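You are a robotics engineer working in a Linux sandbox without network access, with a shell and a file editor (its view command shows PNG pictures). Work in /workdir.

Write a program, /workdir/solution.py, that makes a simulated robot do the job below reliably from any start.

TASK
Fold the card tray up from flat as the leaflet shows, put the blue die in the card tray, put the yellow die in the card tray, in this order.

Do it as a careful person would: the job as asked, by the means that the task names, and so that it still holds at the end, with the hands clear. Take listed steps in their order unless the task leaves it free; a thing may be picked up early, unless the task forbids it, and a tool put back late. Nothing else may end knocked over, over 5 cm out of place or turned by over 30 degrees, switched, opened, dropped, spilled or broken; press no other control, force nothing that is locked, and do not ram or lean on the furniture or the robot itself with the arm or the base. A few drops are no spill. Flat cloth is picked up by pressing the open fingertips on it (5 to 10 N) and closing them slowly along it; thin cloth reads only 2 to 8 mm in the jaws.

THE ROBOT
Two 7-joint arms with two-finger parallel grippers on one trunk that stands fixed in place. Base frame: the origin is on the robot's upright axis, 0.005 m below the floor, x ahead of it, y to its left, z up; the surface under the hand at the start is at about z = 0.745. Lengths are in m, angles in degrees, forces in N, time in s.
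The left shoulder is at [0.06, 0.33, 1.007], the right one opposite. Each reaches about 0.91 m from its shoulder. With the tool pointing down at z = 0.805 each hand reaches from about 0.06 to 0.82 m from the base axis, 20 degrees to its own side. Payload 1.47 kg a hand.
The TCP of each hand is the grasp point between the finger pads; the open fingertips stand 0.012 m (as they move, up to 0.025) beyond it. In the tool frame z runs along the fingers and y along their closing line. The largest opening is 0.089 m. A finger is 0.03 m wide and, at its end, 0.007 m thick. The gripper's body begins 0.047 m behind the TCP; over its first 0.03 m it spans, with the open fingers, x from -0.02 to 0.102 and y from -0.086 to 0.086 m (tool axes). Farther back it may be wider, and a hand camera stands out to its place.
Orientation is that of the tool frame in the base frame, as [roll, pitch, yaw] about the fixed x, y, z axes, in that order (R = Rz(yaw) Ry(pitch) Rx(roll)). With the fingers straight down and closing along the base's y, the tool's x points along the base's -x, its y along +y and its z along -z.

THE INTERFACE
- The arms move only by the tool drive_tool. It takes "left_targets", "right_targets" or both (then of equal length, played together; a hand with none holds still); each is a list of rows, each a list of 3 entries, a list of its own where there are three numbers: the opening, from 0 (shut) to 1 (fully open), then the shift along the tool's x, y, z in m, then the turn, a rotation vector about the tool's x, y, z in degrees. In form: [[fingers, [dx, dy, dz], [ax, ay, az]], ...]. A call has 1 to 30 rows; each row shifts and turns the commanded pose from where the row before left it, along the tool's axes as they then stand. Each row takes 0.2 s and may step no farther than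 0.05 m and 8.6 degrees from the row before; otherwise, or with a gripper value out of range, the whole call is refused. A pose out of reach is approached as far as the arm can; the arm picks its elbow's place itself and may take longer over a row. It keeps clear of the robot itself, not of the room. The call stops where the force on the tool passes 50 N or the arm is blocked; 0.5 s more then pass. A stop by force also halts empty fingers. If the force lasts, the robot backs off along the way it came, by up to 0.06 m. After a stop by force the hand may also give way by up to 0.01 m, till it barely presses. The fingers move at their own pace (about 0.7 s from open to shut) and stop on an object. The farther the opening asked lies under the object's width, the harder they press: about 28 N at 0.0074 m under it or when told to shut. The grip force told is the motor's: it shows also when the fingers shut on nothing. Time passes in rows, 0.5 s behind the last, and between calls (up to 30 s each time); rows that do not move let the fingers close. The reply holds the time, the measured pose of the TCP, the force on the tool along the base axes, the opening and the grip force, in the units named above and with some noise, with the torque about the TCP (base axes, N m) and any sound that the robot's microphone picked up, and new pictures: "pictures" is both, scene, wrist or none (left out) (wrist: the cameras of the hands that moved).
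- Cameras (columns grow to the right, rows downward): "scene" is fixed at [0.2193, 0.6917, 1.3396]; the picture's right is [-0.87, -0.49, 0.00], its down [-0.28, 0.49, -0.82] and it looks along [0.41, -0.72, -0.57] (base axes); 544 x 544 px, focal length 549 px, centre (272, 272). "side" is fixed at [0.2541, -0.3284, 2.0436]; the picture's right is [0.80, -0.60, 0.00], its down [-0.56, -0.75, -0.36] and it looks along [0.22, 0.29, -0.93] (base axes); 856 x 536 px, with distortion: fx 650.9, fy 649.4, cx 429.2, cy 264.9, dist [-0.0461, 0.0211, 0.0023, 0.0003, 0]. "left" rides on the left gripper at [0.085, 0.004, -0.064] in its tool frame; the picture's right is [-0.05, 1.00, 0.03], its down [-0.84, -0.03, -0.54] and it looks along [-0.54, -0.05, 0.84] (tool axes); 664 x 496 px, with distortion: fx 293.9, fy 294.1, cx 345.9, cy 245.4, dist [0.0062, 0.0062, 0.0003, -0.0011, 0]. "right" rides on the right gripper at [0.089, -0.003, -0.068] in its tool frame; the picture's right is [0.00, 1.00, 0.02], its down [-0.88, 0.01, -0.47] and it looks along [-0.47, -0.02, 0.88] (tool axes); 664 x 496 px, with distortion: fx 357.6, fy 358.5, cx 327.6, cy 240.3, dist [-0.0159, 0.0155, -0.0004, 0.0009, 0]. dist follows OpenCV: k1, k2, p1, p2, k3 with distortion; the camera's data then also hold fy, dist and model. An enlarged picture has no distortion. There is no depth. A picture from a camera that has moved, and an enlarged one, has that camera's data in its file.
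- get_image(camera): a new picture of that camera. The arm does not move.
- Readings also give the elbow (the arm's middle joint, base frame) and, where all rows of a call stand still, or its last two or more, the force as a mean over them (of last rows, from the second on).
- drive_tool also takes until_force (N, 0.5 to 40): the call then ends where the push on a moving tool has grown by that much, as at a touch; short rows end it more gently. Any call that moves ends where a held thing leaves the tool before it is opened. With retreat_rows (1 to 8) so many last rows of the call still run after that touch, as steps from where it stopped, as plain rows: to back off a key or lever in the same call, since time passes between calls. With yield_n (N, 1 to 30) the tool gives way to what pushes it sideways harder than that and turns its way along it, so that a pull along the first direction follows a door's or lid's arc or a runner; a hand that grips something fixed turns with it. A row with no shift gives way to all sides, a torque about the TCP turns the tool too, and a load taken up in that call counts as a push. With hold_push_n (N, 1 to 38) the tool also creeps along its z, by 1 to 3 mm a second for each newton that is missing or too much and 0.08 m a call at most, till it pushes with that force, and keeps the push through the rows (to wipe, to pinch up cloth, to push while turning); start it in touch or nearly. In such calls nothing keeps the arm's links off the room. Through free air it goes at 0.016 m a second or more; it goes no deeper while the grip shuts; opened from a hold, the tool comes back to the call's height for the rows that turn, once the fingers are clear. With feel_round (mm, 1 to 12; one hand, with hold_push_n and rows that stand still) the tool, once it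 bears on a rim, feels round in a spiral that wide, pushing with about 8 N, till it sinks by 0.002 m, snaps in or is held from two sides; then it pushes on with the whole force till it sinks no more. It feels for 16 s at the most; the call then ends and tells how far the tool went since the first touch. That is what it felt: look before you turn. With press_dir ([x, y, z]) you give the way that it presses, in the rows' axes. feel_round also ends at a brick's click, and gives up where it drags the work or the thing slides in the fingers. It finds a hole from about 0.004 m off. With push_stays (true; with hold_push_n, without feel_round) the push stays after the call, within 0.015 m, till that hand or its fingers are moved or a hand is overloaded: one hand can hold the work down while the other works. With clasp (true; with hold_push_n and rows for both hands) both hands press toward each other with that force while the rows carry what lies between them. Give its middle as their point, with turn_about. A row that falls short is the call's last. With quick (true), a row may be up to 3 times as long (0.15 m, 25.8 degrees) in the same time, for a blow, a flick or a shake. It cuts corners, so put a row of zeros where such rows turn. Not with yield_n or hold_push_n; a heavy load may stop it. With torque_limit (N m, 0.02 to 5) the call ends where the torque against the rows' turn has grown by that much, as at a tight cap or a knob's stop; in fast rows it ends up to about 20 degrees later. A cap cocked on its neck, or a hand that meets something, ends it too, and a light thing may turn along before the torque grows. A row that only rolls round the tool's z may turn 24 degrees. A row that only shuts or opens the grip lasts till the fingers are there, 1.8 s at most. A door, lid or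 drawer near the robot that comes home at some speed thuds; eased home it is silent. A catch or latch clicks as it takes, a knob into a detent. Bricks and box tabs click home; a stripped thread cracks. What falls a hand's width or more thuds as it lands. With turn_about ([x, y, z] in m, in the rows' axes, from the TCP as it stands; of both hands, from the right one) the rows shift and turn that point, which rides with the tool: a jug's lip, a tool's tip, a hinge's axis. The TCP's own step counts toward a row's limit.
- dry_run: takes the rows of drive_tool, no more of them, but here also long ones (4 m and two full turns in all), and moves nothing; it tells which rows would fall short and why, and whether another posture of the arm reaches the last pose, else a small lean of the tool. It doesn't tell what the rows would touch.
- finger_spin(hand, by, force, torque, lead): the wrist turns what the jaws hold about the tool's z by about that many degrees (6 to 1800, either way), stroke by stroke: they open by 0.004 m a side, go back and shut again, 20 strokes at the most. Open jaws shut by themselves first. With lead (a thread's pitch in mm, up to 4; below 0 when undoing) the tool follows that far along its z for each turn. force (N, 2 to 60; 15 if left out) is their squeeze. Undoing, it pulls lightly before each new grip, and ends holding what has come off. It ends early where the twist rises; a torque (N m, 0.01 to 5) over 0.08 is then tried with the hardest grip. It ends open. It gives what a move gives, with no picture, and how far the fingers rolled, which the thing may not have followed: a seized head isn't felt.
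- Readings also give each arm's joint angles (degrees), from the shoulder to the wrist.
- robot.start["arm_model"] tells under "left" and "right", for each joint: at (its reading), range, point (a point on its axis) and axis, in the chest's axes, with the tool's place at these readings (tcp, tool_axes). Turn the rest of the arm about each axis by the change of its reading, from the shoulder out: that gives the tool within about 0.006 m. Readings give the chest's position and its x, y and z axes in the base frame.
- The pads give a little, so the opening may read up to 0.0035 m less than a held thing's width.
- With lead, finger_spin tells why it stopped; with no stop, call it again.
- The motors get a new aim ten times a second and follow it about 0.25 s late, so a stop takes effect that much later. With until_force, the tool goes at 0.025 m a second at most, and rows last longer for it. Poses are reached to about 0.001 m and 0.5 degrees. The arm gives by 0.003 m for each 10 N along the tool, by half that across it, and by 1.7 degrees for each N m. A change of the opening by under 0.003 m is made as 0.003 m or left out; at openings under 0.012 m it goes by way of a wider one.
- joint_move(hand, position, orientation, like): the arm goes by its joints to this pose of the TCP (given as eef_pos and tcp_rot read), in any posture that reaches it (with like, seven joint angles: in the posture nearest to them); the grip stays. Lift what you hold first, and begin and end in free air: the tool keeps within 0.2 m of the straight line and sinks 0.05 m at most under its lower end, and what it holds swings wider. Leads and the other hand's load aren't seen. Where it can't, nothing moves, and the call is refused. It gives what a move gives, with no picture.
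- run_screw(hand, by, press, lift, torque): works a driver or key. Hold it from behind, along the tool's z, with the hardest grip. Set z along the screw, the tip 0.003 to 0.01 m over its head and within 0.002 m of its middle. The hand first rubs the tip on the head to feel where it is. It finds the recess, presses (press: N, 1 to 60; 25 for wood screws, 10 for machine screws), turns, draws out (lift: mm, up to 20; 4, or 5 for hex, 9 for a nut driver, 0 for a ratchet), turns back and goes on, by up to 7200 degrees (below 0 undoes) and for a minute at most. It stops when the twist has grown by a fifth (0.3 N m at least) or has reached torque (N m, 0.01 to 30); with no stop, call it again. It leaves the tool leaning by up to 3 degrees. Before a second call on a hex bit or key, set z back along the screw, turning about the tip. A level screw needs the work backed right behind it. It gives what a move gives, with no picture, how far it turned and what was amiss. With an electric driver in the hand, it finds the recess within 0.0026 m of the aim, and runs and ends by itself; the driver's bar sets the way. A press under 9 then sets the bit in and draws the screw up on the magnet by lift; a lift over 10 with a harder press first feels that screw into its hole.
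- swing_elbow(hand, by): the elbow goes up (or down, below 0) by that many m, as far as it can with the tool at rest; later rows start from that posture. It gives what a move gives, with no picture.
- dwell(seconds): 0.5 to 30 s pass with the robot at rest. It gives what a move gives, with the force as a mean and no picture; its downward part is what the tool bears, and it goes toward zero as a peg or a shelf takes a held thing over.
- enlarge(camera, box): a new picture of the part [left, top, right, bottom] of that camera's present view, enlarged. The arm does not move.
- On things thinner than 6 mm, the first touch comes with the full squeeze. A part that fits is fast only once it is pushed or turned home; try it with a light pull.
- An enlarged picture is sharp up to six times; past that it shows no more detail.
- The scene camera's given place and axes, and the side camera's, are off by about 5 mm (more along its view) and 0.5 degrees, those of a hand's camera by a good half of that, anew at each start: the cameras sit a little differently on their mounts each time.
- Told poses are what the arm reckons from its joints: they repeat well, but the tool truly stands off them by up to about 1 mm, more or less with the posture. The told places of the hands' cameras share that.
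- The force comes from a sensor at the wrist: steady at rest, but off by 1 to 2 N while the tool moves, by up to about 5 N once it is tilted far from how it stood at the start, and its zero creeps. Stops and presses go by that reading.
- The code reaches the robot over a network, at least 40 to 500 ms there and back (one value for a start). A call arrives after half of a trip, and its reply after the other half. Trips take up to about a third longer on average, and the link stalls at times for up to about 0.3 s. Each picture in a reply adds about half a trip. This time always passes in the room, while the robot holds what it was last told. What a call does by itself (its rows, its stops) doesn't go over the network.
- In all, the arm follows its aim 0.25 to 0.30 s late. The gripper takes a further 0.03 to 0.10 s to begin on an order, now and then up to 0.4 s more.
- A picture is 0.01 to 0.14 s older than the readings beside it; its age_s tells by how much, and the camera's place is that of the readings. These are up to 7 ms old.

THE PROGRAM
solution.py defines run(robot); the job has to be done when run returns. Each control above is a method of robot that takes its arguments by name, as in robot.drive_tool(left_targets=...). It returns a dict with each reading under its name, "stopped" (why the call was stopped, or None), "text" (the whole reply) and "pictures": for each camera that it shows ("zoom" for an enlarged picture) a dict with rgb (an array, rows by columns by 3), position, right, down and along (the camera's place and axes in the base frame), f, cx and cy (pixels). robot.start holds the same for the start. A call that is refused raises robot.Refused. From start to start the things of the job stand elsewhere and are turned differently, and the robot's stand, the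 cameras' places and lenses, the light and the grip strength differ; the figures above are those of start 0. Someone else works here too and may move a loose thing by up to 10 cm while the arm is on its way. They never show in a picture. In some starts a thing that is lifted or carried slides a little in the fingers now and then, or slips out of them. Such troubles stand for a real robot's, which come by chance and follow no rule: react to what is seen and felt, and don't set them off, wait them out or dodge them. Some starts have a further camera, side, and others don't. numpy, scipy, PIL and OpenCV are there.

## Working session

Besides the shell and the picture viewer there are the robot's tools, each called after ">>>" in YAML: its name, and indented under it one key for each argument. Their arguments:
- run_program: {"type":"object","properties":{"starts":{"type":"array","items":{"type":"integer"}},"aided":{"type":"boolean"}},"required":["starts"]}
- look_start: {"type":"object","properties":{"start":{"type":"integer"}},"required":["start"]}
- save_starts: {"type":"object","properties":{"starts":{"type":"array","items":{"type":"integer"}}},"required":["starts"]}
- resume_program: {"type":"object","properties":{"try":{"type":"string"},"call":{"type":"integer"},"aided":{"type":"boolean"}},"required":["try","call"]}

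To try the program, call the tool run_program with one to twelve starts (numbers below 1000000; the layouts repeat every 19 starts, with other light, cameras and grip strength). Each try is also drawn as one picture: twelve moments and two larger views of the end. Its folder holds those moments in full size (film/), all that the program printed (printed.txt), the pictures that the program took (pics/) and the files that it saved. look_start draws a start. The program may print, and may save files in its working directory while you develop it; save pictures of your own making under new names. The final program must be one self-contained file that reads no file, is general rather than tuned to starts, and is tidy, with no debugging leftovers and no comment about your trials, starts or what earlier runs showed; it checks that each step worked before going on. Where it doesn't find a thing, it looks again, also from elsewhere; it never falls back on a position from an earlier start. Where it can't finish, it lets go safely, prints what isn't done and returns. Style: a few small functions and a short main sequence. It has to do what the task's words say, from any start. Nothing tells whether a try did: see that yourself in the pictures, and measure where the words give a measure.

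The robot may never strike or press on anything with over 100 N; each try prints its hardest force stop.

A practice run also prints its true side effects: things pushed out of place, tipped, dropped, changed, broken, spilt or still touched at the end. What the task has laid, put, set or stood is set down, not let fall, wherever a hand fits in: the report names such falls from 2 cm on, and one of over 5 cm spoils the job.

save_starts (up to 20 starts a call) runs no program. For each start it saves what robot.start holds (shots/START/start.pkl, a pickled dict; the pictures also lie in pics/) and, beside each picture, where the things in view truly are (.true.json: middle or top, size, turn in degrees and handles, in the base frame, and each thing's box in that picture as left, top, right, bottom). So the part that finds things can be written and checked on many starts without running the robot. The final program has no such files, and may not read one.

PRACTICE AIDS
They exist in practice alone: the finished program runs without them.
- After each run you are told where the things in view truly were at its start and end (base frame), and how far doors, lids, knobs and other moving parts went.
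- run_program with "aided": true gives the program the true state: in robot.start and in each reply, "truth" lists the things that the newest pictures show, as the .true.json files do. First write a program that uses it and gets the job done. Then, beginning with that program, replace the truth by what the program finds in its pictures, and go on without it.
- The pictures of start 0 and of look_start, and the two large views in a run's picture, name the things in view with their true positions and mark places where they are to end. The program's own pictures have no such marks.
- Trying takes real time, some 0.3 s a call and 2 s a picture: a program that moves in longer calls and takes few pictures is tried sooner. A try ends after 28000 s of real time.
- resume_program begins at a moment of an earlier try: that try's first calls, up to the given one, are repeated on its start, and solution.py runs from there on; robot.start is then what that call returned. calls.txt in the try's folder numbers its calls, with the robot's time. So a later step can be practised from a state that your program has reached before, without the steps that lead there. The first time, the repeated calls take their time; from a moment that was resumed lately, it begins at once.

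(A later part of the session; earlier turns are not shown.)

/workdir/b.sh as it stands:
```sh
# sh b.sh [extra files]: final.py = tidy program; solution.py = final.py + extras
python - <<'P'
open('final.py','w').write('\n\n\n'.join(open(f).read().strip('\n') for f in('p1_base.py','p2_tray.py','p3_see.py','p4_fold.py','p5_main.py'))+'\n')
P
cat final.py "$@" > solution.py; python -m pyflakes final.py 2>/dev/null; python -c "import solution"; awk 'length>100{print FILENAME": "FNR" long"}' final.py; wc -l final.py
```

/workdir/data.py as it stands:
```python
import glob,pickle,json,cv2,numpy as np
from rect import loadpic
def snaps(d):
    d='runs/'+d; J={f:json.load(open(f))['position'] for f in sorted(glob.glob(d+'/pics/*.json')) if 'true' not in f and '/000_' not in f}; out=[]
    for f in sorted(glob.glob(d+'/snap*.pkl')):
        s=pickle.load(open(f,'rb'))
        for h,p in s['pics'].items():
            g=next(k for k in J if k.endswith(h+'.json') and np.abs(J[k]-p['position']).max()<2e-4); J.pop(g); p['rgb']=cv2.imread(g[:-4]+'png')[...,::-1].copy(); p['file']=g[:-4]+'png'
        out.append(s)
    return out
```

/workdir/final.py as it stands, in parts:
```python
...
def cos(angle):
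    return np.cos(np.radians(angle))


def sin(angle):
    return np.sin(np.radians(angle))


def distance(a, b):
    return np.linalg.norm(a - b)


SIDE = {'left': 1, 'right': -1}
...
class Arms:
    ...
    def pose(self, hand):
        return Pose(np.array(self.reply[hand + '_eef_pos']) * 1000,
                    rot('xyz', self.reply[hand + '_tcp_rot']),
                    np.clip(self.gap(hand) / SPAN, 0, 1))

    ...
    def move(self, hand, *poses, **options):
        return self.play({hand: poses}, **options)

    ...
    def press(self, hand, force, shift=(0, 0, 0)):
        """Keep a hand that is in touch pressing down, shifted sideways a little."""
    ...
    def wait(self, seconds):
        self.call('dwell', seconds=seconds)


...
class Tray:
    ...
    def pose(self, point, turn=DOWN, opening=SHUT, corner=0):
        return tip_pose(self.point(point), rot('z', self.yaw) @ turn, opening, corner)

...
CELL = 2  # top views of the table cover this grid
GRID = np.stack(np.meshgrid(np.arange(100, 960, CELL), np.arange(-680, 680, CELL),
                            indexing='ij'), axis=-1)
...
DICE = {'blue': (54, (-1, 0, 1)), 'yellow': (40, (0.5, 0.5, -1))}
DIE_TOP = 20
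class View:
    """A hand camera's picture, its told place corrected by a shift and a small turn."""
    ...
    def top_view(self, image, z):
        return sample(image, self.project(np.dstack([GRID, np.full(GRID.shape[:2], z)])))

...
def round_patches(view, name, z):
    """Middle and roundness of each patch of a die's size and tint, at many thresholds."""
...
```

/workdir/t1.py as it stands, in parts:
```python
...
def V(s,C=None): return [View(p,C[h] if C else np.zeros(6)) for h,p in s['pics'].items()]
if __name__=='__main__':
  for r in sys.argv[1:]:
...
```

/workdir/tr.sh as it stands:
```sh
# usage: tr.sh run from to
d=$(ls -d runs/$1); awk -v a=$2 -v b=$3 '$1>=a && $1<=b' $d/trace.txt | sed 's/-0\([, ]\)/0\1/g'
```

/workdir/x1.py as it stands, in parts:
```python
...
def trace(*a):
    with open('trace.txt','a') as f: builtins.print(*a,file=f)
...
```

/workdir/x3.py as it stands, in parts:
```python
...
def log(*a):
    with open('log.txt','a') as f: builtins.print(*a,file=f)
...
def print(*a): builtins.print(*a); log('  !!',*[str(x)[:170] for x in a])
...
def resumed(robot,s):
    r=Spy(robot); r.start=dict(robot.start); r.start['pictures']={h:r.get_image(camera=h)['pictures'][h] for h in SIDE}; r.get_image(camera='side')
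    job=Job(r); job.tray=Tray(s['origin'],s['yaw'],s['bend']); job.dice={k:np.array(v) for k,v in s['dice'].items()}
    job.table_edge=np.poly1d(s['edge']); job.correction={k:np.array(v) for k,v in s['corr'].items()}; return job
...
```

```bash
cd /workdir && echo 161; sh tr.sh 037_start161 296 312; echo 263; sh tr.sh 037_start263 207 222; echo 303; sh tr.sh 037_start303 207 222; echo 306; sh tr.sh 037_start306 317 340; sh tr.sh 037_start306 417 446
```

```text
161
296 t602 L -6,190,139 f 0,0,0 g36 e-1,0,-1 R 0,-34,18 f 0,0,0 g14 e0,0,0 
297 t604 L -6,190,139 f 0,0,0 g36 e-1,0,0 R 0,-35,11 f 0,0,0 g14 e0,-1,16 stopped in row 6 (right hand):
298 t605 L -6,190,139 f 0,0,-1 g36 e-1,0,0 R 2,-34,11 f 0,-1,3 g14 e2,0,0 stopped in row 6 (right hand):
299 t606 L -6,190,140 f 0,0,0 g36 e-1,0,0 R 2,-34,11 f 0,-1,2 g14 e0,0,0 
300 t608 L -6,190,139 f 0,0,0 g36 e-1,0,0 R 2,-35,28 f 0,0,0 g14 e0,-1,-1 
301 t609 L -6,190,140 f 0,0,0 g36 e-1,0,0 R 2,-35,125 f 0,0,-1 g14 e0,-1,0 
302 t610 L -10,119,191 f 0,0,0 g89 e-1,-1,-1 R 0,-121,186 f -1,0,0 g89 e0,-1,-1 
303 t611 L -10,119,191 f 0,0,0 g89 e-1,0,-1 R -1,-121,185 f 0,0,-1 g89 e0,-1,-1 
304 t615 L -5,190,141 f 0,0,0 g36 e0,1,1 R 1,-33,19 f 0,0,0 g15 e1,1,1 
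305 t617 L -5,190,141 f 0,0,0 g36 e0,0,1 R 1,-34,11 f 0,-1,0 g15 e1,0,16 stopped in row 7 (right hand):
306 t618 L -6,190,141 f 0,0,0 g36 e0,0,1 R 1,-34,10 f -6,-4,22 g15 e0,0,-1 
307 t620 L -5,190,141 f 0,0,0 g36 e0,0,1 R 1,-35,11 f 1,-1,1 g14 e0,-1,1 stopped in row 5 (right hand):
308 t622 L -6,190,141 f 0,0,0 g36 e0,0,1 R 1,-34,10 f -5,-4,24 g15 e0,0,-1 
309 t624 L -6,190,141 f 0,0,0 g36 e0,0,1 R 0,-34,11 f -2,0,23 g14 e-1,0,0 
310 t629 L 0,214,59 f 0,0,-1 g45 e0,0,1 R 0,-34,11 f -1,0,21 g14 e0,0,0 
311 t636 L 0,88,66 f 1,1,2 g48 e0,1,1 R 0,-34,11 f -1,0,21 g14 e0,0,0 
312 t637 L -1,85,56 f -1,-1,3 g45 e-1,0,1 R 0,-34,11 f -1,1,20 g14 e0,0,0 
263
207 t460 L -7,190,140 f 0,0,0 g36 e0,0,0 R 0,-41,19 f 1,0,0 g14 e0,1,1 
208 t462 L -7,190,140 f 0,0,0 g36 e0,0,0 R 1,-43,10 f 1,0,1 g14 e1,0,15 stopped in row 6 (right hand):
209 t464 L -7,190,140 f 0,0,0 g36 e0,0,0 R 4,-42,10 f 1,-1,2 g14 e3,1,0 stopped in row 6 (right hand):
210 t464 L -7,190,140 f 0,0,0 g36 e0,0,0 R 4,-42,10 f 2,-1,2 g14 e0,0,0 
211 t466 L -7,190,140 f 0,0,0 g36 e0,0,0 R 3,-42,28 f 1,0,0 g14 e-1,0,-1 
212 t467 L -7,190,140 f 0,0,0 g36 e0,0,0 R 3,-42,124 f 1,0,0 g14 e-1,-1,-2 
213 t469 L -9,126,187 f 0,0,1 g88 e0,0,0 R 1,-125,184 f 1,0,0 g89 e-1,-1,-1 
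214 t469 L -9,126,187 f 0,0,1 g88 e0,0,0 R 2,-124,184 f 1,0,0 g89 e-1,-1,-1 
215 t474 L -6,190,140 f 0,0,0 g36 e0,0,0 R 0,-43,20 f 1,0,0 g14 e0,-1,2 
216 t477 L -6,190,140 f 0,0,0 g36 e0,0,0 R 1,-43,10 f 1,0,1 g14 e1,-1,15 stopped in row 8 (right hand):
217 t478 L -7,190,141 f 0,0,0 g36 e-1,0,1 R 3,-43,10 f -9,-5,29 g16 e2,0,0 
218 t480 L -7,190,141 f 0,0,0 g36 e0,0,1 R 2,-43,10 f -1,0,28 g14 e-1,0,0 
219 t482 L -1,235,6 f 0,0,0 g55 e0,0,1 R 2,-43,10 f -1,0,27 g14 e0,0,0 
220 t484 L -2,235,2 f 0,0,0 g55 e-1,0,6 R 2,-43,10 f -1,0,28 g14 e0,0,0 stopped in row 7 (left hand): 
221 t485 L -1,229,2 f 0,4,2 g55 e0,2,1 R 2,-43,10 f -1,0,28 g14 e0,0,0 
222 t487 L -1,229,7 f 0,4,0 g55 e0,3,0 R 2,-43,10 f -1,0,28 g14 e0,0,0 
303
207 t444 L -2,189,140 f 0,0,0 g36 e0,0,0 R -1,-42,19 f 0,2,0 g14 e-1,0,1 
208 t446 L -2,190,140 f 0,0,0 g36 e-1,0,0 R 0,-42,11 f 1,1,0 g14 e0,0,16 stopped in row 6 (right hand):
209 t448 L -2,190,140 f 0,0,0 g36 e-1,0,0 R 1,-43,10 f -7,2,28 g16 e1,0,-1 
210 t450 L -2,190,139 f 0,0,0 g36 e0,0,-1 R 0,-44,11 f 0,2,3 g14 e-1,-1,1 stopped in row 6 (right hand):
211 t451 L -2,190,140 f 0,0,0 g36 e-1,0,0 R 0,-44,11 f 2,1,2 g14 e0,0,0 
212 t452 L -2,189,140 f 0,0,0 g36 e-1,0,0 R -1,-43,28 f 1,2,0 g14 e0,0,-1 
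213 t454 L -2,190,140 f 0,0,0 g36 e0,0,0 R 0,-43,124 f 1,2,-1 g14 e0,1,-2 
214 t455 L -5,119,193 f 0,0,0 g89 e-1,0,0 R 2,-119,185 f 1,2,0 g89 e1,0,-1 
215 t456 L -5,118,194 f 0,0,0 g89 e-1,-1,0 R 1,-118,185 f 1,2,0 g89 e0,1,-1 
216 t461 L -2,190,140 f 0,0,0 g36 e1,0,0 R -1,-43,19 f 1,2,0 g14 e-1,-1,1 
217 t463 L -2,190,140 f 0,0,0 g36 e1,0,0 R -1,-43,11 f 1,2,0 g14 e-1,-1,16 stopped in row 6 (right hand):
218 t465 L -2,190,140 f 0,0,0 g36 e0,0,0 R 0,-43,10 f -7,3,29 g15 e1,0,-1 
219 t466 L -2,190,140 f 0,0,0 g36 e0,0,0 R 0,-43,10 f -1,3,28 g14 e-1,0,0 
220 t468 L -2,190,140 f 0,0,0 g36 e1,0,0 R 0,-43,10 f 1,1,27 g14 e0,0,0 
221 t470 L 0,235,5 f 0,0,0 g55 e1,1,0 R 0,-43,10 f 0,1,28 g14 e0,0,0 
222 t472 L 0,234,2 f 0,0,0 g55 e1,0,6 R 0,-43,10 f 0,1,27 g14 e0,0,0 stopped in row 6 (left hand): 
306
317 t715 L 1,35,19 f -1,0,1 g15 e1,1,1 R 6,-190,140 f -1,-1,-1 g36 e0,0,0 
318 t717 L 0,35,11 f -1,1,2 g15 e0,1,16 R 6,-190,140 f -1,-1,0 g36 e0,0,0 stopped in row 6 (left hand): 
319 t719 L 2,34,10 f -3,3,17 g14 e1,-1,-1 R 6,-190,140 f -1,-1,0 g36 e0,0,0 
320 t721 L 2,34,10 f -4,2,22 g14 e0,0,0 R 6,-190,140 f -1,-1,0 g36 e0,0,0 
321 t723 L 1,34,10 f -2,0,22 g14 e-1,0,0 R 6,-190,140 f -1,-1,0 g36 e0,0,0 
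322 t727 L 1,34,10 f -2,0,21 g15 e0,0,0 R 0,-214,58 f -1,-1,0 g45 e0,0,0 
323 t734 L 1,34,10 f -3,0,22 g15 e0,0,0 R 0,-88,64 f 0,-2,2 g45 e0,0,0 
324 t735 L 1,34,10 f -2,0,22 g15 e0,0,0 R 0,-85,55 f -1,0,3 g45 e0,0,0 
325 t736 L 1,34,10 f -2,0,22 g15 e0,0,0 R 0,-84,47 f -1,0,2 g42 e0,0,0 
326 t738 L 1,34,10 f -2,0,21 g15 e0,0,0 R 1,-84,40 f -1,0,2 g39 e0,0,0 
327 t739 L 1,34,10 f -2,0,22 g15 e0,0,0 R 0,-83,34 f -1,0,4 g36 e0,0,1 
328 t740 L 1,34,10 f -2,0,22 g15 e0,0,0 R 0,-84,27 f 0,3,1 g32 e0,1,0 
329 t742 L 1,34,10 f -2,0,22 g15 e0,0,0 R 0,-85,19 f -1,1,2 g32 e0,0,0 
330 t743 L 1,34,10 f -2,0,22 g15 e0,0,0 R 0,-85,9 f -1,2,0 g32 e0,0,-1 
331 t744 L 1,34,10 f -2,0,22 g15 e0,0,0 R 0,-87,13 f 0,2,-1 g32 e0,0,-1 
332 t746 L 1,34,10 f -2,0,22 g15 e0,0,0 R 0,-88,15 f 0,5,-2 g26 e0,1,-1 
333 t747 L 2,34,11 f -1,1,4 g14 e1,0,1 R 0,-89,16 f 0,-2,3 g23 e0,3,-2 stopped in row 1 (left hand): 
334 t749 L 2,34,11 f -1,1,4 g14 e1,0,1 R 0,-87,17 f -1,1,0 g38 e-1,1,0 
335 t750 L 2,34,11 f -1,1,5 g14 e1,0,1 R 0,-88,35 f 0,1,0 g38 e0,1,0 
336 t752 L 2,34,11 f -1,2,5 g14 e0,0,1 R 0,-87,125 f 0,1,-1 g38 e-1,2,0 
337 t755 L 2,34,11 f -1,2,6 g14 e0,0,1 R 6,-188,140 f 0,-1,0 g35 e0,2,0 
338 t757 L 4,32,27 f -1,1,1 g14 e0,0,0 R 6,-188,139 f -1,-1,0 g35 e0,2,-1 
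339 t758 L 4,32,45 f -1,1,1 g14 e0,0,0 R 6,-188,139 f -1,-1,0 g35 e0,2,-1 
340 t760 L 5,32,125 f -1,1,1 g14 e1,0,0 R 6,-188,139 f -1,0,0 g35 e0,2,-1 
417 t916 L 0,34,18 f -1,1,1 g14 e0,0,0 R 6,-190,140 f -1,0,-1 g35 e0,0,0 
418 t918 L 0,34,11 f -1,1,1 g14 e0,0,16 R 6,-190,140 f -1,0,-1 g35 e0,0,0 stopped in row 6 (left hand): 
419 t920 L 0,34,10 f -5,5,20 g14 e0,-1,-1 R 6,-190,140 f -1,0,-1 g35 e0,0,0 
420 t922 L 0,34,10 f -3,2,22 g14 e0,0,0 R 6,-190,140 f -1,0,-1 g35 e0,0,0 
421 t924 L 0,34,10 f -2,1,21 g14 e0,0,0 R 6,-190,140 f -1,0,-1 g35 e0,0,0 
422 t928 L 0,34,10 f -2,1,21 g14 e0,0,0 R 0,-214,55 f -1,-1,-1 g45 e0,0,0 
423 t935 L 0,34,10 f -2,1,21 g14 e0,0,0 R 1,-84,56 f -1,-2,0 g46 e1,1,1 
424 t936 L 0,34,10 f -2,1,21 g14 e0,0,0 R 2,-84,48 f 0,-2,0 g42 e2,0,1 
425 t937 L 0,34,10 f -2,1,21 g14 e0,0,0 R 1,-83,42 f -1,-1,1 g38 e0,1,2 
426 t939 L 0,34,10 f -2,2,21 g14 e0,0,0 R 1,-83,34 f 0,-2,-1 g35 e1,0,1 
427 t940 L 0,34,10 f -2,1,21 g14 e0,0,0 R 1,-84,28 f 0,-1,1 g32 e1,0,1 
428 t942 L 0,34,10 f -2,1,21 g14 e0,0,0 R 2,-85,20 f -1,-1,0 g30 e1,0,1 
429 t944 L 0,34,10 f -2,2,22 g14 e0,0,0 R 1,-84,11 f 1,0,0 g30 e1,1,1 
430 t945 L 0,34,10 f -2,1,21 g14 e0,0,0 R 1,-86,15 f 0,2,-1 g30 e1,1,1 
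431 t946 L 0,34,10 f -2,1,21 g14 e0,0,0 R 2,-88,17 f 0,2,-1 g25 e1,2,1 
432 t948 L 0,34,10 f -2,2,23 g14 e0,0,0 R 1,-89,19 f 0,2,-1 g22 e1,3,1 stopped in row 1 (right hand):
433 t950 L 0,34,10 f -2,2,23 g14 e0,0,0 R 1,-90,19 f 2,6,0 g21 e1,2,1 
434 t951 L 0,34,10 f -2,0,21 g14 e0,0,0 R 0,-92,20 f 1,8,-2 g18 e0,2,0 
435 t953 L 0,34,10 f -2,0,21 g14 e0,0,0 R 0,-95,21 f -1,1,-1 g10 e0,0,0 
436 t954 L -1,33,10 f -2,-3,20 g14 e-1,-2,0 R 0,-98,21 f 1,12,-2 g10 e0,4,1 
437 t955 L -1,32,10 f -2,-2,22 g14 e-1,-2,0 R 0,-102,21 f 1,12,-2 g16 e0,5,1 
438 t956 L -1,32,10 f -2,-3,22 g14 e-1,-2,0 R 0,-102,14 f -1,11,6 g16 e0,6,5  heard: click, click
439 t958 L -1,32,10 f -2,-2,22 g14 e-1,-2,0 R 1,-96,14 f 0,-1,0 g15 e0,-1,0 
440 t960 L -1,32,10 f -2,-2,22 g14 e-1,-2,0 R 0,-95,20 f 0,0,-1 g32 e0,0,0 
441 t961 L -1,32,10 f -2,-2,22 g14 e-1,-2,0 R 0,-96,37 f 0,0,-1 g32 e0,-1,-1 
442 t962 L -1,32,10 f -2,-2,22 g14 e-1,-2,0 R 0,-95,111 f 0,0,-1 g32 e0,0,0 
443 t964 L -1,32,10 f -2,-2,22 g14 e-1,-2,0 R 0,-92,95 f 0,0,-1 g0 e0,0,0 
444 t967 L -1,32,10 f -2,-2,22 g14 e-1,-2,0 R 0,-92,58 f 0,0,0 g0 e0,0,12 stopped in row 12 (right hand)
445 t970 L -1,32,10 f -2,-2,21 g14 e-1,-2,0 R 0,-91,54 f -8,-7,27 g0 e0,2,11 
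446 t971 L -1,32,10 f -2,-2,22 g14 e-1,-2,0 R 0,-92,60 f 0,0,-1 g0 e1,0,0 
```

```bash
cd /workdir && cat y3.py | cut -c1-400; grep -n -A14 '^## 333 ' runs/037_start306/text.txt | cut -c1-420; grep -n -A3 '^## 298 ' runs/037_start161/text.txt | cut -c1-520; sed -n '314,320p' runs/037_start306/calls.txt | cut -c1-160
```

```text
STATE={'origin': [434.16666666666663, -31.0, 738.9699548232014], 'yaw': -2.2000000000000006, 'bend': {'floor': 0.0, 'left slots': 0.0, 'right slots': 0.0, 'front wall': 89.29999999999971, 'back wall': 86.99999999999979, 'left front ear': 88.0, 'left back ear': 85.0, 'right front ear': 87.0, 'right back ear': 85.0, 'left outer wall': 45.0, 'right outer wall': 48.0, 'left wall top': 6.0, 'right wall

def run(robot):
    job=resumed(robot,STATE); arms=job.arms; pose=partial(straddling,job.tray,'left')
    def go(a,b,n):
        for t in np.linspace(a,b,n+1)[1:]:
            try: arms.move('left',pose(t[:2],t[2:]),step=4)
            except Failed as e: log(job.spy.n,str(e)[:90]); arms.press('right',22)
    A,B=(77,16,102,16),(82,18,102,18)
    go(A,B,1); go(B,(70,10,100,10),2); go((72,14,102,14),A,1); go(A,B,1); go(B,(70,10,100,10),2); go((72,14,102,14),A,1); go(A,B,2); go(B,(86,20,102,20),1)
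7064:## 333 time_s: 747.0
7065-left_eef_pos: [0.3871, -0.0174, 0.7669]
7066-left_tcp_rot: [-179.2, -30.2, -92.2]
7067-left_ft_force: [-1.1, 1.5, 4.4]
7068-left_torque: [-0.01, -0.16, 0.09]
7069-left_opening: 0.0137
7070-left_grasp_force: 0.0
7071-left_joint angles: [-15.7, 31.5, 55.0, 142.7, 12.1, 1.5, -72.9]
7072-left_elbow: [0.244, 0.3371, 1.2409]
7073-right_eef_pos: [0.3816, -0.1525, 0.7755]
7074-right_tcp_rot: [179.8, 0.4, 178.0]
7075-right_ft_force: [-0.4, -2.2, 2.6]
7076-right_torque: [0.08, -0.06, -0.01]
7077-right_opening: 0.0226
7078-right_grasp_force: 7.1
6319:## 298 time_s: 605.3
6320-left_eef_pos: [0.4445, 0.1869, 0.8948]
6321-left_tcp_rot: [-179.9, -29.9, -89.8]
6322-left_ft_force: [0.0, -0.3, -0.6]
314 707.8 s drive_tool
315 709.2 s drive_tool
316 710.3 s drive_tool
317 714.8 s drive_tool
318 716.8 s drive_tool
319 718.8 s drive_tool
320 720.9 s drive_tool
```

```bash
cd /workdir && python - <<'P'
import glob,re
for f in sorted(glob.glob('runs/03[0-9]_*/text.txt')):
    B=open(f).read().split('## ')
    for i,b in enumerate(B):
        m=re.search(r'stopped in row (\d+) \((\w+) hand\): the force on the tool passed its limit at (\d+)',b)
        if m:
            h=m.group(2); g=lambda k,b=b:re.search(h+'_'+k+r': (.*)',b).group(1)
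            print(f[5:-9],b.split()[0],m.groups(),g('joint angles'),'tq before',g('torque',B[i-1]),g('opening',B[i-1]))
P
grep -A22 '^## 333 ' runs/037_start306/text.txt | tail -6 | cut -c1-600;  grep -A22 '^## 298 ' runs/037_start161/text.txt | tail -4 | cut -c1-600
```

```text
033_start16 61 ('2', 'left', '50') [-16.3, 42.7, 43.3, 116.8, 1.7, 16.8, -71.0] tq before [0.02, 0.01, 0.03] 0.0144
034_start2 294 ('1', 'right', '50') [14.6, 8.3, 12.2, 148.9, 75.0, 26.2, -133.4] tq before [0.07, 0.22, 0.05] 0.0143
035_start7 293 ('1', 'right', '50') [0.2, 16.4, 29.3, 139.9, 62.6, 20.0, -119.2] tq before [0.02, 0.11, 0.0] 0.0148
035_start7 319 ('1', 'right', '50') [0.9, 16.1, 28.5, 140.1, 63.9, 20.4, -120.4] tq before [-0.01, 0.12, 0.0] 0.0145
037_start161 298 ('6', 'right', '51') [-7.7, 22.0, 37.8, 137.0, 50.6, 16.8, -110.0] tq before [0.0, 0.0, -0.03] 0.0145
037_start201 300 ('1', 'right', '50') [-7.5, 23.6, 40.0, 137.0, 54.0, 13.5, -112.6] tq before [-0.03, -0.02, -0.05] 0.0144
037_start263 209 ('6', 'right', '50') [3.7, 34.6, 15.3, 110.3, 39.2, 32.5, -105.5] tq before [-0.05, 0.11, 0.06] 0.0143
037_start303 210 ('6', 'right', '50') [-134.1, -10.2, 127.8, 148.5, 58.5, 46.2, -145.1] tq before [-0.2, 0.45, 0.11] 0.0161
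037_start306 333 ('1', 'left', '50') [-15.7, 31.5, 55.0, 142.7, 12.1, 1.5, -72.9] tq before [-0.07, -0.13, 0.1] 0.0148
037_start306 358 ('1', 'left', '50') [-14.5, 31.3, 54.8, 142.2, 15.4, 1.8, -75.1] tq before [-0.03, -0.04, 0.12] 0.014
037_start306 382 ('1', 'left', '50') [-14.1, 31.4, 54.9, 141.8, 18.1, 2.0, -77.2] tq before [-0.03, -0.09, 0.14] 0.014
037_start306 407 ('1', 'left', '50') [-12.6, 31.4, 53.9, 141.5, 17.0, 1.1, -75.9] tq before [-0.04, -0.1, 0.1] 0.0148
right joints allow a turn about the tool's z of: [320.0, -70.0]
chest position: [0.0001, 0.0001, 1.0069]
chest axes: [[1.0, 0.0, 0.0001], [0.0, 1.0, 0.0], [-0.0001, 0.0, 1.0]]
stops so far: 1, the hardest at 50 N
stopped in row 1 (left hand): the force on the tool passed its limit at 50 N (the readings are from after the stop); the commanded pose is now the measured one
## 334 time_s: 748.7
right joints allow a turn about the tool's z of: [290.0, -150.0]
chest position: [-0.0, -0.0001, 1.007]
chest axes: [[1.0, 0.0, 0.0], [0.0, 1.0, 0.0], [0.0, 0.0, 1.0]]
stops so far: 1, the hardest at 51 N
```

```bash
cd /workdir; python - <<'P'
import pickle
s=pickle.load(open('runs/037_start306/state316.pkl','rb'))
open('y4.py','w').write('STATE='+repr(s)+'''

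def run(robot):
    job=resumed(robot,STATE); arms=job.arms; W,H='right','left'; pose=partial(straddling,job.tray,W)
    def go(a,b,n):
        for t in np.linspace(a,b,n+1)[1:]:
            try: arms.move(W,pose(t[:2],t[2:]),step=4)
            except Failed as e: log(job.spy.n,t,str(e)[:90]); arms.press(H,22)
    A,B=(77,16,102,16),(82,18,102,18)
    for k in range(6):
        go(A,B,1); go(B,(70,10,100,10),2); go((72,14,102,14),A,1); log('cycle',k,job.spy.n)
''')
P
sh b.sh x3.py y4.py
```

```text
1006 final.py
```

>>> resume_program:
  try: "037_start306"
  call: 332
  aided: true

```text
start 306: the program ran to its end; ended at 788 s after 33 calls; force stops 1, the hardest at 50 N; side effects: card tray is still touched; card tray right side is still touched; card tray right inner is still touched; picture: runs/038_start306/film.png
truly, at the start (base frame, m): card tray middle [0.43, -0.056, 0.736], turned -79.0 degrees; blue die middle [0.403, 0.184, 0.746], turned -61.0 degrees; card tray inside top [0.434, -0.056, 0.738], turned -79.0 degrees; yellow die middle [0.468, -0.42, 0.746], turned -54.0 degrees; card tray left back ear middle [0.492, 0.08, 0.736], turned to 0.0 degrees (shut 90.0, open 0.0); card tray left outer wall middle [0.406, 0.066, 0.736], turned to 0.0 degrees (shut 90.0, open 0.0); card tray left wall top middle [0.401, 0.096, 0.736], turned to 0.0 degrees (shut 90.0, open 0.0); card tray left inner wall middle [0.395, 0.124, 0.736], turned to 0.0 degrees (shut 90.0, open 0.0); card tray back wall middle [0.517, -0.039, 0.736], turned to 0.0 degrees (shut 90.0, open 0.0); card tray right inner wall middle [0.466, -0.237, 0.736], turned to 0.0 degrees (shut 90.0, open 0.0); card tray left front ear middle [0.322, 0.047, 0.736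], turned to 0.0 degrees (shut 90.0, open 0.0); card tray right wall top middle [0.46, -0.208, 0.736], turned to 0.0 degrees (shut 90.0, open 0.0); card tray right outer wall middle [0.454, -0.179, 0.736], turned to 0.0 degrees (shut 90.0, open 0.0); card tray front wall middle [0.344, -0.073, 0.736], turned to 0.0 degrees (shut 90.0, open 0.0); card tray right back ear middle [0.539, -0.16, 0.736], turned to 0.0 degrees (shut 90.0, open 0.0); card tray right front ear middle [0.369, -0.193, 0.736], turned to 0.0 degrees (shut 90.0, open 0.0)
truly, at the end (base frame, m): card tray middle [0.386, -0.066, 0.736], turned -92.0 degrees; blue die middle [0.403, 0.184, 0.746], turned -61.0 degrees; card tray inside top [0.39, -0.066, 0.738], turned -92.0 degrees; yellow die middle [0.468, -0.42, 0.746], turned -54.0 degrees; card tray right inner wall middle [0.384, -0.148, 0.765], turned to 66.3 degrees (shut 90.0, open 0.0); card tray right wall top middle [0.384, -0.161, 0.789], turned to 92.6 degrees (shut 90.0, open 0.0); card tray right outer wall middle [0.383, -0.164, 0.763], turned to 89.3 degrees (shut 90.0, open 0.0); card tray right front ear middle [0.349, -0.16, 0.762], turned to 89.5 degrees (shut 90.0, open 0.0); card tray left inner wall middle [0.389, 0.026, 0.763], turned to 86.6 degrees (shut 90.0, open 0.0); card tray left outer wall middle [0.389, 0.033, 0.763], turned to 89.5 degrees (shut 90.0, open 0.0); card tray left wall top middle [0.389, 0.029, 0.789], turned to 92.6 degrees (shut 90.0, open 0.0); card tray back wall middle [0.449, -0.068, 0.763], turned to 88.1 degrees (shut 90.0, open 0.0); card tray front wall middle [0.324, -0.064, 0.763], turned to 89.4 degrees (shut 90.0, open 0.0); card tray leaflet middle [0.739, -0.042, 0.868], turned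 -96.0 degrees
truly, parts that move: card tray left back ear turns from 90 (shut) to 0 (open) degrees: 0 at the start, -36.2 to 144.7 on the way, 89.5 at the end; card tray left outer wall turns from 90 (shut) to 0 (open) degrees: 0 at the start, 0 to 90.6 on the way, 89.5 at the end; card tray left wall top turns from 90 (shut) to 0 (open) degrees: 0 at the start, 0 to 99.8 on the way, 92.6 at the end; card tray left inner wall turns from 90 (shut) to 0 (open) degrees: 0 at the start, 0 to 108.6 on the way, 86.6 at the end; card tray back wall turns from 90 (shut) to 0 (open) degrees: 0 at the start, 0 to 148.7 on the way, 88.1 at the end; card tray right inner wall turns from 90 (shut) to 0 (open) degrees: 0 at the start, 0 to 74.2 on the way, 66.3 at the end; card tray left front ear turns from 90 (shut) to 0 (open) degrees: 0 at the start, -41.2 to 157.3 on the way, 89.5 at the end; card tray right wall top turns from 90 (shut) to 0 (open) degrees: 0 at the start, 0 to 99 on the way, 92.6 at the end
```

```bash
cd /workdir && cat runs/038_start306/log.txt; sh tr.sh 038_start306 1 33 | sed -e 's/\[ [-0-9 ]*| [-0-9 ]*| [-0-9 ]*|/[/' | cut -c1-150
```

```text
4 [ 82.  18. 102.  18.] stopped in row 2 (left hand): the force on the tool passed its limit at 50 N (the readings
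cycle 0 8
cycle 1 13
cycle 2 18
cycle 3 23
cycle 4 28
cycle 5 33
4 t749 L 2,34,11 f -1,2,4 g14 e1,0,1 R 0,-90,18 f -1,-2,3 g21 e0,2,0 [ 89 91 71 ] 1,0,1 -2 stopped in row 2 (left hand): 
5 t751 L 2,34,10 f -5,6,22 g14 e1,0,1 R 0,-90,18 f 0,-2,2 g21 e0,0,0 [ 89 91 71 ] 1,0,1 -2 
6 t752 L 2,34,10 f -5,6,22 g14 e0,0,0 R -1,-88,14 f 0,0,1 g25 e-1,1,0 [ 89 94 65 ] 1,0,1 -2 
7 t753 L 2,34,10 f -5,6,22 g14 e0,0,0 R 0,-85,10 f 0,-3,2 g31 e0,0,0 [ 89 94 60 ] 1,0,1 -2 
8 t754 L 2,34,10 f -5,7,22 g14 e0,0,0 R -1,-89,15 f -1,1,-2 g25 e-1,1,-1 [ 89 95 64 ] 1,0,1 -2 
9 t756 L 3,33,11 f -4,5,21 g14 e0,-1,0 R 0,-91,16 f 0,0,-3 g21 e0,1,-2 [ 89 89 74 ] 2,-1,1 -2 
10 t758 L 3,33,11 f -3,5,21 g14 e0,-1,0 R 0,-88,14 f -1,-2,2 g26 e0,0,0 [ 89 92 66 ] 2,-1,1 -2 
11 t759 L 3,32,11 f -3,4,21 g14 e0,-1,0 R 0,-86,10 f -1,-4,3 g31 e0,-1,0 [ 90 92 62 ] 2,-1,1 -2 
12 t760 L 3,32,11 f -4,5,21 g14 e0,-1,0 R -1,-89,14 f -1,-1,-2 g25 e-1,0,-2 [ 89 94 65 ] 2,-1,1 -2 stopped in row 2 (right hand):
13 t761 L 3,32,11 f -4,5,21 g14 e0,-1,0 R 0,-90,15 f -1,0,-1 g25 e-1,0,-1 [ 89 94 65 ] 2,-1,1 -2 
14 t763 L 3,32,11 f -3,4,21 g14 e0,-1,0 R 0,-92,17 f -1,3,-4 g21 e0,0,-1 [ 89 90 73 ] 2,-1,1 -2 
15 t764 L 3,32,11 f -3,4,20 g14 e0,-1,0 R 0,-89,14 f -1,-2,2 g26 e0,0,0 [ 89 91 67 ] 2,-1,1 -2 
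16 t765 L 3,32,11 f -3,4,20 g14 e0,-1,0 R 0,-86,11 f -1,-3,3 g30 e0,-1,0 [ 90 91 63 ] 2,-1,1 -2 
17 t767 L 3,32,11 f -3,4,21 g14 e0,-1,0 R 0,-89,15 f 0,-1,-2 g25 e0,0,-1 [ 90 93 66 ] 2,-1,1 -2 stopped in row 2 (right hand):
18 t768 L 3,32,11 f -3,4,20 g14 e0,-1,0 R -1,-90,16 f 0,0,-2 g25 e-1,0,0 [ 90 93 66 ] 2,-1,1 -2 
19 t770 L 3,32,10 f -5,4,23 g14 e1,-2,0 R -1,-92,17 f -1,1,-4 g22 e0,0,-1 [ 89 89 74 ] 2,-2,1 -2 
20 t771 L 3,32,10 f -4,4,22 g14 e1,-2,0 R 0,-89,15 f 0,-2,2 g26 e0,0,1 [ 89 91 67 ] 2,-2,1 -2 
21 t772 L 3,32,10 f -4,4,23 g14 e1,-2,0 R 0,-86,10 f -1,-4,3 g31 e0,-1,0 [ 90 92 62 ] 2,-2,1 -2 
22 t774 L 3,32,10 f -5,4,23 g14 e1,-2,0 R -1,-90,15 f 0,-2,-2 g25 e-1,0,-1 [ 90 92 67 ] 2,-2,1 -2 stopped in row 2 (right hand):
23 t775 L 3,32,10 f -4,4,23 g14 e1,-2,0 R -1,-90,15 f -2,-1,-1 g25 e-1,0,-1 [ 90 92 66 ] 2,-2,1 -2 
24 t776 L 3,32,10 f -4,4,23 g14 e1,-2,0 R 0,-92,17 f 1,1,-4 g21 e0,0,-1 [ 89 90 73 ] 2,-2,1 -2 
25 t777 L 3,32,10 f -4,4,22 g14 e1,-2,0 R 0,-89,14 f -1,-1,1 g26 e0,-1,0 [ 89 91 67 ] 2,-2,1 -2 
26 t779 L 3,32,10 f -4,4,23 g14 e1,-2,0 R 0,-86,10 f 0,-3,2 g31 e0,-1,0 [ 90 92 62 ] 2,-2,1 -2 
27 t780 L 3,32,10 f -4,4,23 g14 e1,-2,0 R 0,-89,15 f 0,0,-2 g25 e0,0,-1 [ 89 93 66 ] 2,-2,1 -2 stopped in row 2 (right hand):
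28 t781 L 3,32,10 f -4,4,23 g14 e1,-2,0 R 0,-89,15 f 0,0,-2 g25 e0,0,-1 [ 89 93 66 ] 2,-2,1 -2 
29 t783 L 3,32,10 f -4,4,22 g14 e1,-2,0 R 0,-92,18 f 0,1,0 g21 e-1,0,0 [ 89 90 72 ] 2,-2,1 -2 
30 t784 L 3,32,10 f -4,4,23 g14 e1,-2,0 R 0,-89,14 f -1,-2,2 g26 e0,-1,0 [ 89 92 66 ] 2,-2,1 -2 
31 t785 L 3,32,10 f -4,4,22 g14 e1,-2,0 R 0,-87,11 f 0,-4,3 g31 e0,-1,1 [ 90 92 62 ] 2,-2,1 -2 
32 t786 L 3,32,10 f -4,4,23 g14 e1,-2,0 R 0,-90,16 f 0,0,0 g25 e0,-1,0 [ 89 93 67 ] 2,-2,1 -2 stopped in row 2 (right hand):
33 t788 L 3,32,10 f -4,4,22 g14 e1,-2,0 R 0,-90,16 f 0,0,0 g25 e0,0,0 [ 89 93 66 ] 2,-2,1 -2 
```

```bash
cd /workdir && python - <<'P'
import glob,re
n=0
for f in sorted(glob.glob('runs/03[4-7]_*/trace.txt')):
    for l in open(f):
        F=[list(map(int,x.split(','))) for x in re.findall(r' f ([-0-9,]+)',l)]
        if max(F[0][2],F[1][2])>33: n+=1; n<25 and print(f[5:-10],l.split()[0],F,re.findall(r' g(\d+)',l),end='; ')
print(n)
s=open('y4.py').read()
s=s[:s.index('    for k in range(6)')]+'''    arms.press(H,10)
    go(A,B,1); go(B,(86,20,102,20),1); arms.wait(1)
'''
open('y4.py','w').write(s)
P
sh b.sh x3.py y4.py
```

```text
034_start2 371 [[-1, -1, 29], [-10, -6, 34]] ['14', '3']; 035_start13 330 [[-12, 8, 36], [0, 2, 22]] ['0', '15']; 035_start13 366 [[-2, -5, 21], [-10, -9, 35]] ['15', '0']; 035_start8 347 [[0, -3, 21], [-11, -11, 34]] ['14', '0']; 4
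1006 final.py
```

>>> resume_program:
  try: "037_start306"
  call: 332
  aided: true

```text
start 306: the program ran to its end; ended at 754 s after 7 calls; force stops 0; side effects: card tray is still touched; card tray right side is still touched; card tray right inner is still touched; picture: runs/039_start306/film.png
truly, at the start (base frame, m): card tray middle [0.43, -0.056, 0.736], turned -79.0 degrees; blue die middle [0.403, 0.184, 0.746], turned -61.0 degrees; card tray inside top [0.434, -0.056, 0.738], turned -79.0 degrees; yellow die middle [0.468, -0.42, 0.746], turned -54.0 degrees; card tray left back ear middle [0.492, 0.08, 0.736], turned to 0.0 degrees (shut 90.0, open 0.0); card tray left outer wall middle [0.406, 0.066, 0.736], turned to 0.0 degrees (shut 90.0, open 0.0); card tray left wall top middle [0.401, 0.096, 0.736], turned to 0.0 degrees (shut 90.0, open 0.0); card tray left inner wall middle [0.395, 0.124, 0.736], turned to 0.0 degrees (shut 90.0, open 0.0); card tray back wall middle [0.517, -0.039, 0.736], turned to 0.0 degrees (shut 90.0, open 0.0); card tray right inner wall middle [0.466, -0.237, 0.736], turned to 0.0 degrees (shut 90.0, open 0.0); card tray left front ear middle [0.322, 0.047, 0.736], turned to 0.0 degrees (shut 90.0, open 0.0); card tray right wall top middle [0.46, -0.208, 0.736], turned to 0.0 degrees (shut 90.0, open 0.0); card tray right outer wall middle [0.454, -0.179, 0.736], turned to 0.0 degrees (shut 90.0, open 0.0); card tray front wall middle [0.344, -0.073, 0.736], turned to 0.0 degrees (shut 90.0, open 0.0); card tray right back ear middle [0.539, -0.16, 0.736], turned to 0.0 degrees (shut 90.0, open 0.0); card tray right front ear middle [0.369, -0.193, 0.736], turned to 0.0 degrees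 (shut 90.0, open 0.0)
truly, at the end (base frame, m): card tray middle [0.385, -0.067, 0.737], turned -92.0 degrees; blue die middle [0.403, 0.184, 0.746], turned -61.0 degrees; card tray inside top [0.389, -0.067, 0.739], turned -92.0 degrees; yellow die middle [0.468, -0.42, 0.746], turned -54.0 degrees; card tray right inner wall middle [0.382, -0.153, 0.767], turned to 81.4 degrees (shut 90.0, open 0.0); card tray right wall top middle [0.382, -0.163, 0.792], turned to 84.1 degrees (shut 90.0, open 0.0); card tray right outer wall middle [0.382, -0.166, 0.765], turned to 88.7 degrees (shut 90.0, open 0.0); card tray right front ear middle [0.347, -0.161, 0.764], turned to 89.5 degrees (shut 90.0, open 0.0); card tray left inner wall middle [0.388, 0.024, 0.763], turned to 86.6 degrees (shut 90.0, open 0.0); card tray left outer wall middle [0.388, 0.031, 0.763], turned to 89.5 degrees (shut 90.0, open 0.0); card tray left wall top middle [0.388, 0.028, 0.789], turned to 92.7 degrees (shut 90.0, open 0.0); card tray front wall middle [0.323, -0.065, 0.764], turned to 89.4 degrees (shut 90.0, open 0.0); card tray back wall middle [0.447, -0.069, 0.764], turned to 88.1 degrees (shut 90.0, open 0.0); card tray leaflet middle [0.739, -0.042, 0.868], turned -96.0 degrees
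truly, parts that move: card tray left back ear turns from 90 (shut) to 0 (open) degrees: 0 at the start, 0 to 0 on the way, 0 at the end; card tray left outer wall turns from 90 (shut) to 0 (open) degrees: 0 at the start, 0 to 89.5 on the way, 89.5 at the end; card tray left wall top turns from 90 (shut) to 0 (open) degrees: 0 at the start, 0 to 92.7 on the way, 92.7 at the end; card tray left inner wall turns from 90 (shut) to 0 (open) degrees: 0 at the start, 0 to 86.6 on the way, 86.6 at the end; card tray back wall turns from 90 (shut) to 0 (open) degrees: 0 at the start, 0 to 88.1 on the way, 88.1 at the end; card tray right inner wall turns from 90 (shut) to 0 (open) degrees: 0 at the start, 0 to 81.4 on the way, 81.4 at the end; card tray left front ear turns from 90 (shut) to 0 (open) degrees: 0 at the start, 0 to 0 on the way, 0 at the end; card tray right wall top turns from 90 (shut) to 0 (open) degrees: 0 at the start, 0 to 98.1 on the way, 84.1 at the end
```

```bash
cd /workdir && cat runs/039_start306/log.txt; sh tr.sh 039_start306 1 33 | sed -e 's/\[ [-0-9 ]*| [-0-9 ]*| [-0-9 ]*|/[/' | cut -c1-150
```

```text
4 t749 L 0,34,10 f -1,-2,10 g14 e-1,0,0 R 0,-88,15 f 0,5,-1 g26 e0,0,0 [ 89 98 61 ] 1,1,1 -2 
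5 t751 L -1,34,11 f -1,-4,9 g14 e0,-1,1 R 0,-92,17 f 0,6,0 g22 e0,0,-1 [ 89 94 66 ] 1,-3,2 -2 
6 t752 L -1,34,11 f -2,-2,11 g14 e-1,0,1 R 0,-94,19 f 0,6,-3 g20 e0,0,-1 [ 89 85 80 ] 1,-3,3 -2 
7 t754 L -1,34,11 f -1,-2,11 g14 e-1,0,1 R 0,-94,19 f 0,5,-3 g19 e0,0,-1 [ 89 84 81 ] 1,-3,2 -2 cat: runs/039_start306/log.txt: No such file or directory
```

```bash
cd /workdir && cat > t9.py <<'P'
from t1 import *
import glob,re,pickle,os,json
from multiprocessing import Pool
def first(d):
    o=[]
    for h in SIDE:
        p=json.load(open('runs/%s/pics/000_%s.json'%(d,h))); p={k:np.array(v) if isinstance(v,list) else v for k,v in p.items()}; p['rgb']=cv2.imread('runs/%s/pics/000_%s.png'%(d,h))[...,::-1].copy(); o.append(View(p,np.zeros(6)))
    return o
def patches(view,name,z):
    width,tint=DICE[name]
    top=view.top_view(view.colour-np.median(view.colour,(0,1)),z+DIE_TOP); raw=np.nan_to_num(top@tint+top.max(axis=2))
    for m,w in round_patches(view,name,z):
        r,c=((m[:2]-GRID[0,0])/CELL).round().astype(int); a=np.arange(0,360,20); R=.36*width/CELL
        ring=np.median(raw[np.clip(r+(R*cos(a)).round().astype(int),0,429),np.clip(c+(R*sin(a)).round().astype(int),0,679)])
        yield m,w,ring-raw[r-2:r+3,c-2:c+3].min()
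def one(d):
    S=snaps(d); st=S[5]['state']; C={k:np.array(v) for k,v in st['corr'].items()}; z=st['origin'][2]
    views=first(d)+V(S[0])+V(S[2],C); o=np.array(S[2]['state']['origin']); out=[]
    L=open('runs/%s/log.txt'%d).read()
    for n in DICE:
        true=np.array(re.search(r'\d '+n+r' \[(.*?)\]',L).group(1).split(),float)
        P=[p for v in views for p in patches(v,n,z)]; s=''
        while P:
            m=max(P,key=lambda p:sum(q[1] for q in P if distance(p[0],q[0])<15))[0]; G=[q for q in P if distance(m,q[0])<15]; P=[q for q in P if distance(m,q[0])>=15]
            w=sum(q[1] for q in G)
            if w>.5: s+=' %s w%.1f d%.0f h%.2f;'%('T' if distance(m[:2],true)<25 else 'f',w,distance(m,o),np.average([q[2] for q in G],0,[q[1] for q in G]))
        out.append(n[0]+':'+s)
    return d[9:],*out
if __name__=='__main__':
    for r in Pool(6).map(one,[d[5:] for d in sorted(glob.glob('runs/03[57]_*'))]): print(*r)
P
python t9.py
```

```text
0 b: T w18.4 d328 h1.10; y: T w22.0 d364 h1.18; f w1.8 d510 h0.12;
1 b: T w36.2 d256 h1.64; f w1.9 d365 h0.00; y: T w15.8 d373 h1.26; f w0.7 d534 h0.37;
13 b: T w47.2 d246 h1.73; y: T w21.7 d368 h1.18;
5 b: T w14.0 d395 h2.06; y: T w44.7 d216 h2.51;
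7 b: T w30.8 d366 h1.97; y: T w39.8 d245 h2.21;
8 b: T w39.6 d231 h1.82; y: T w23.0 d331 h1.49; f w4.4 d505 h0.85; f w0.7 d532 h-0.04;
118 b: T w45.7 d260 h1.91; y: T w18.4 d323 h1.30;
139 b: T w41.9 d248 h1.50; y: T w28.7 d376 h2.68; f w4.1 d613 h0.81;
161 b: T w40.0 d273 h1.91; y: T w13.6 d367 h1.68; f w2.5 d495 h0.64;
181 b: T w49.3 d377 h1.96; y: T w24.4 d294 h1.51;
201 b: T w26.4 d298 h1.83; y: T w22.1 d310 h1.37; f w2.9 d554 h0.39; f w1.4 d782 h-0.09;
221 b: T w38.8 d380 h1.19; y: T w23.8 d238 h1.78; f w4.9 d418 h0.36; f w1.0 d615 h-0.17;
243 b: T w30.6 d274 h1.85; y: T w24.0 d297 h2.07; f w0.7 d118 h0.01; f w0.6 d291 h-0.05;
263 b: T w31.0 d387 h0.89; f w1.9 d292 h-0.01; y: T w12.9 d252 h0.63; f w8.7 d408 h0.43;
283 b: T w40.3 d363 h1.63; y: T w29.1 d252 h1.59; f w0.6 d134 h-0.00;
303 b: T w44.8 d240 h2.15; y: f w32.1 d321 h2.12; f w2.6 d147 h0.03; f w1.2 d112 h-0.01;
306 b: T w51.3 d241 h2.01; y: T w23.4 d368 h1.27; f w2.2 d554 h0.65;
98 b: T w25.9 d262 h1.35; y: T w13.1 d386 h1.61; f w1.3 d643 h0.25; f w0.6 d315 h0.04;
```

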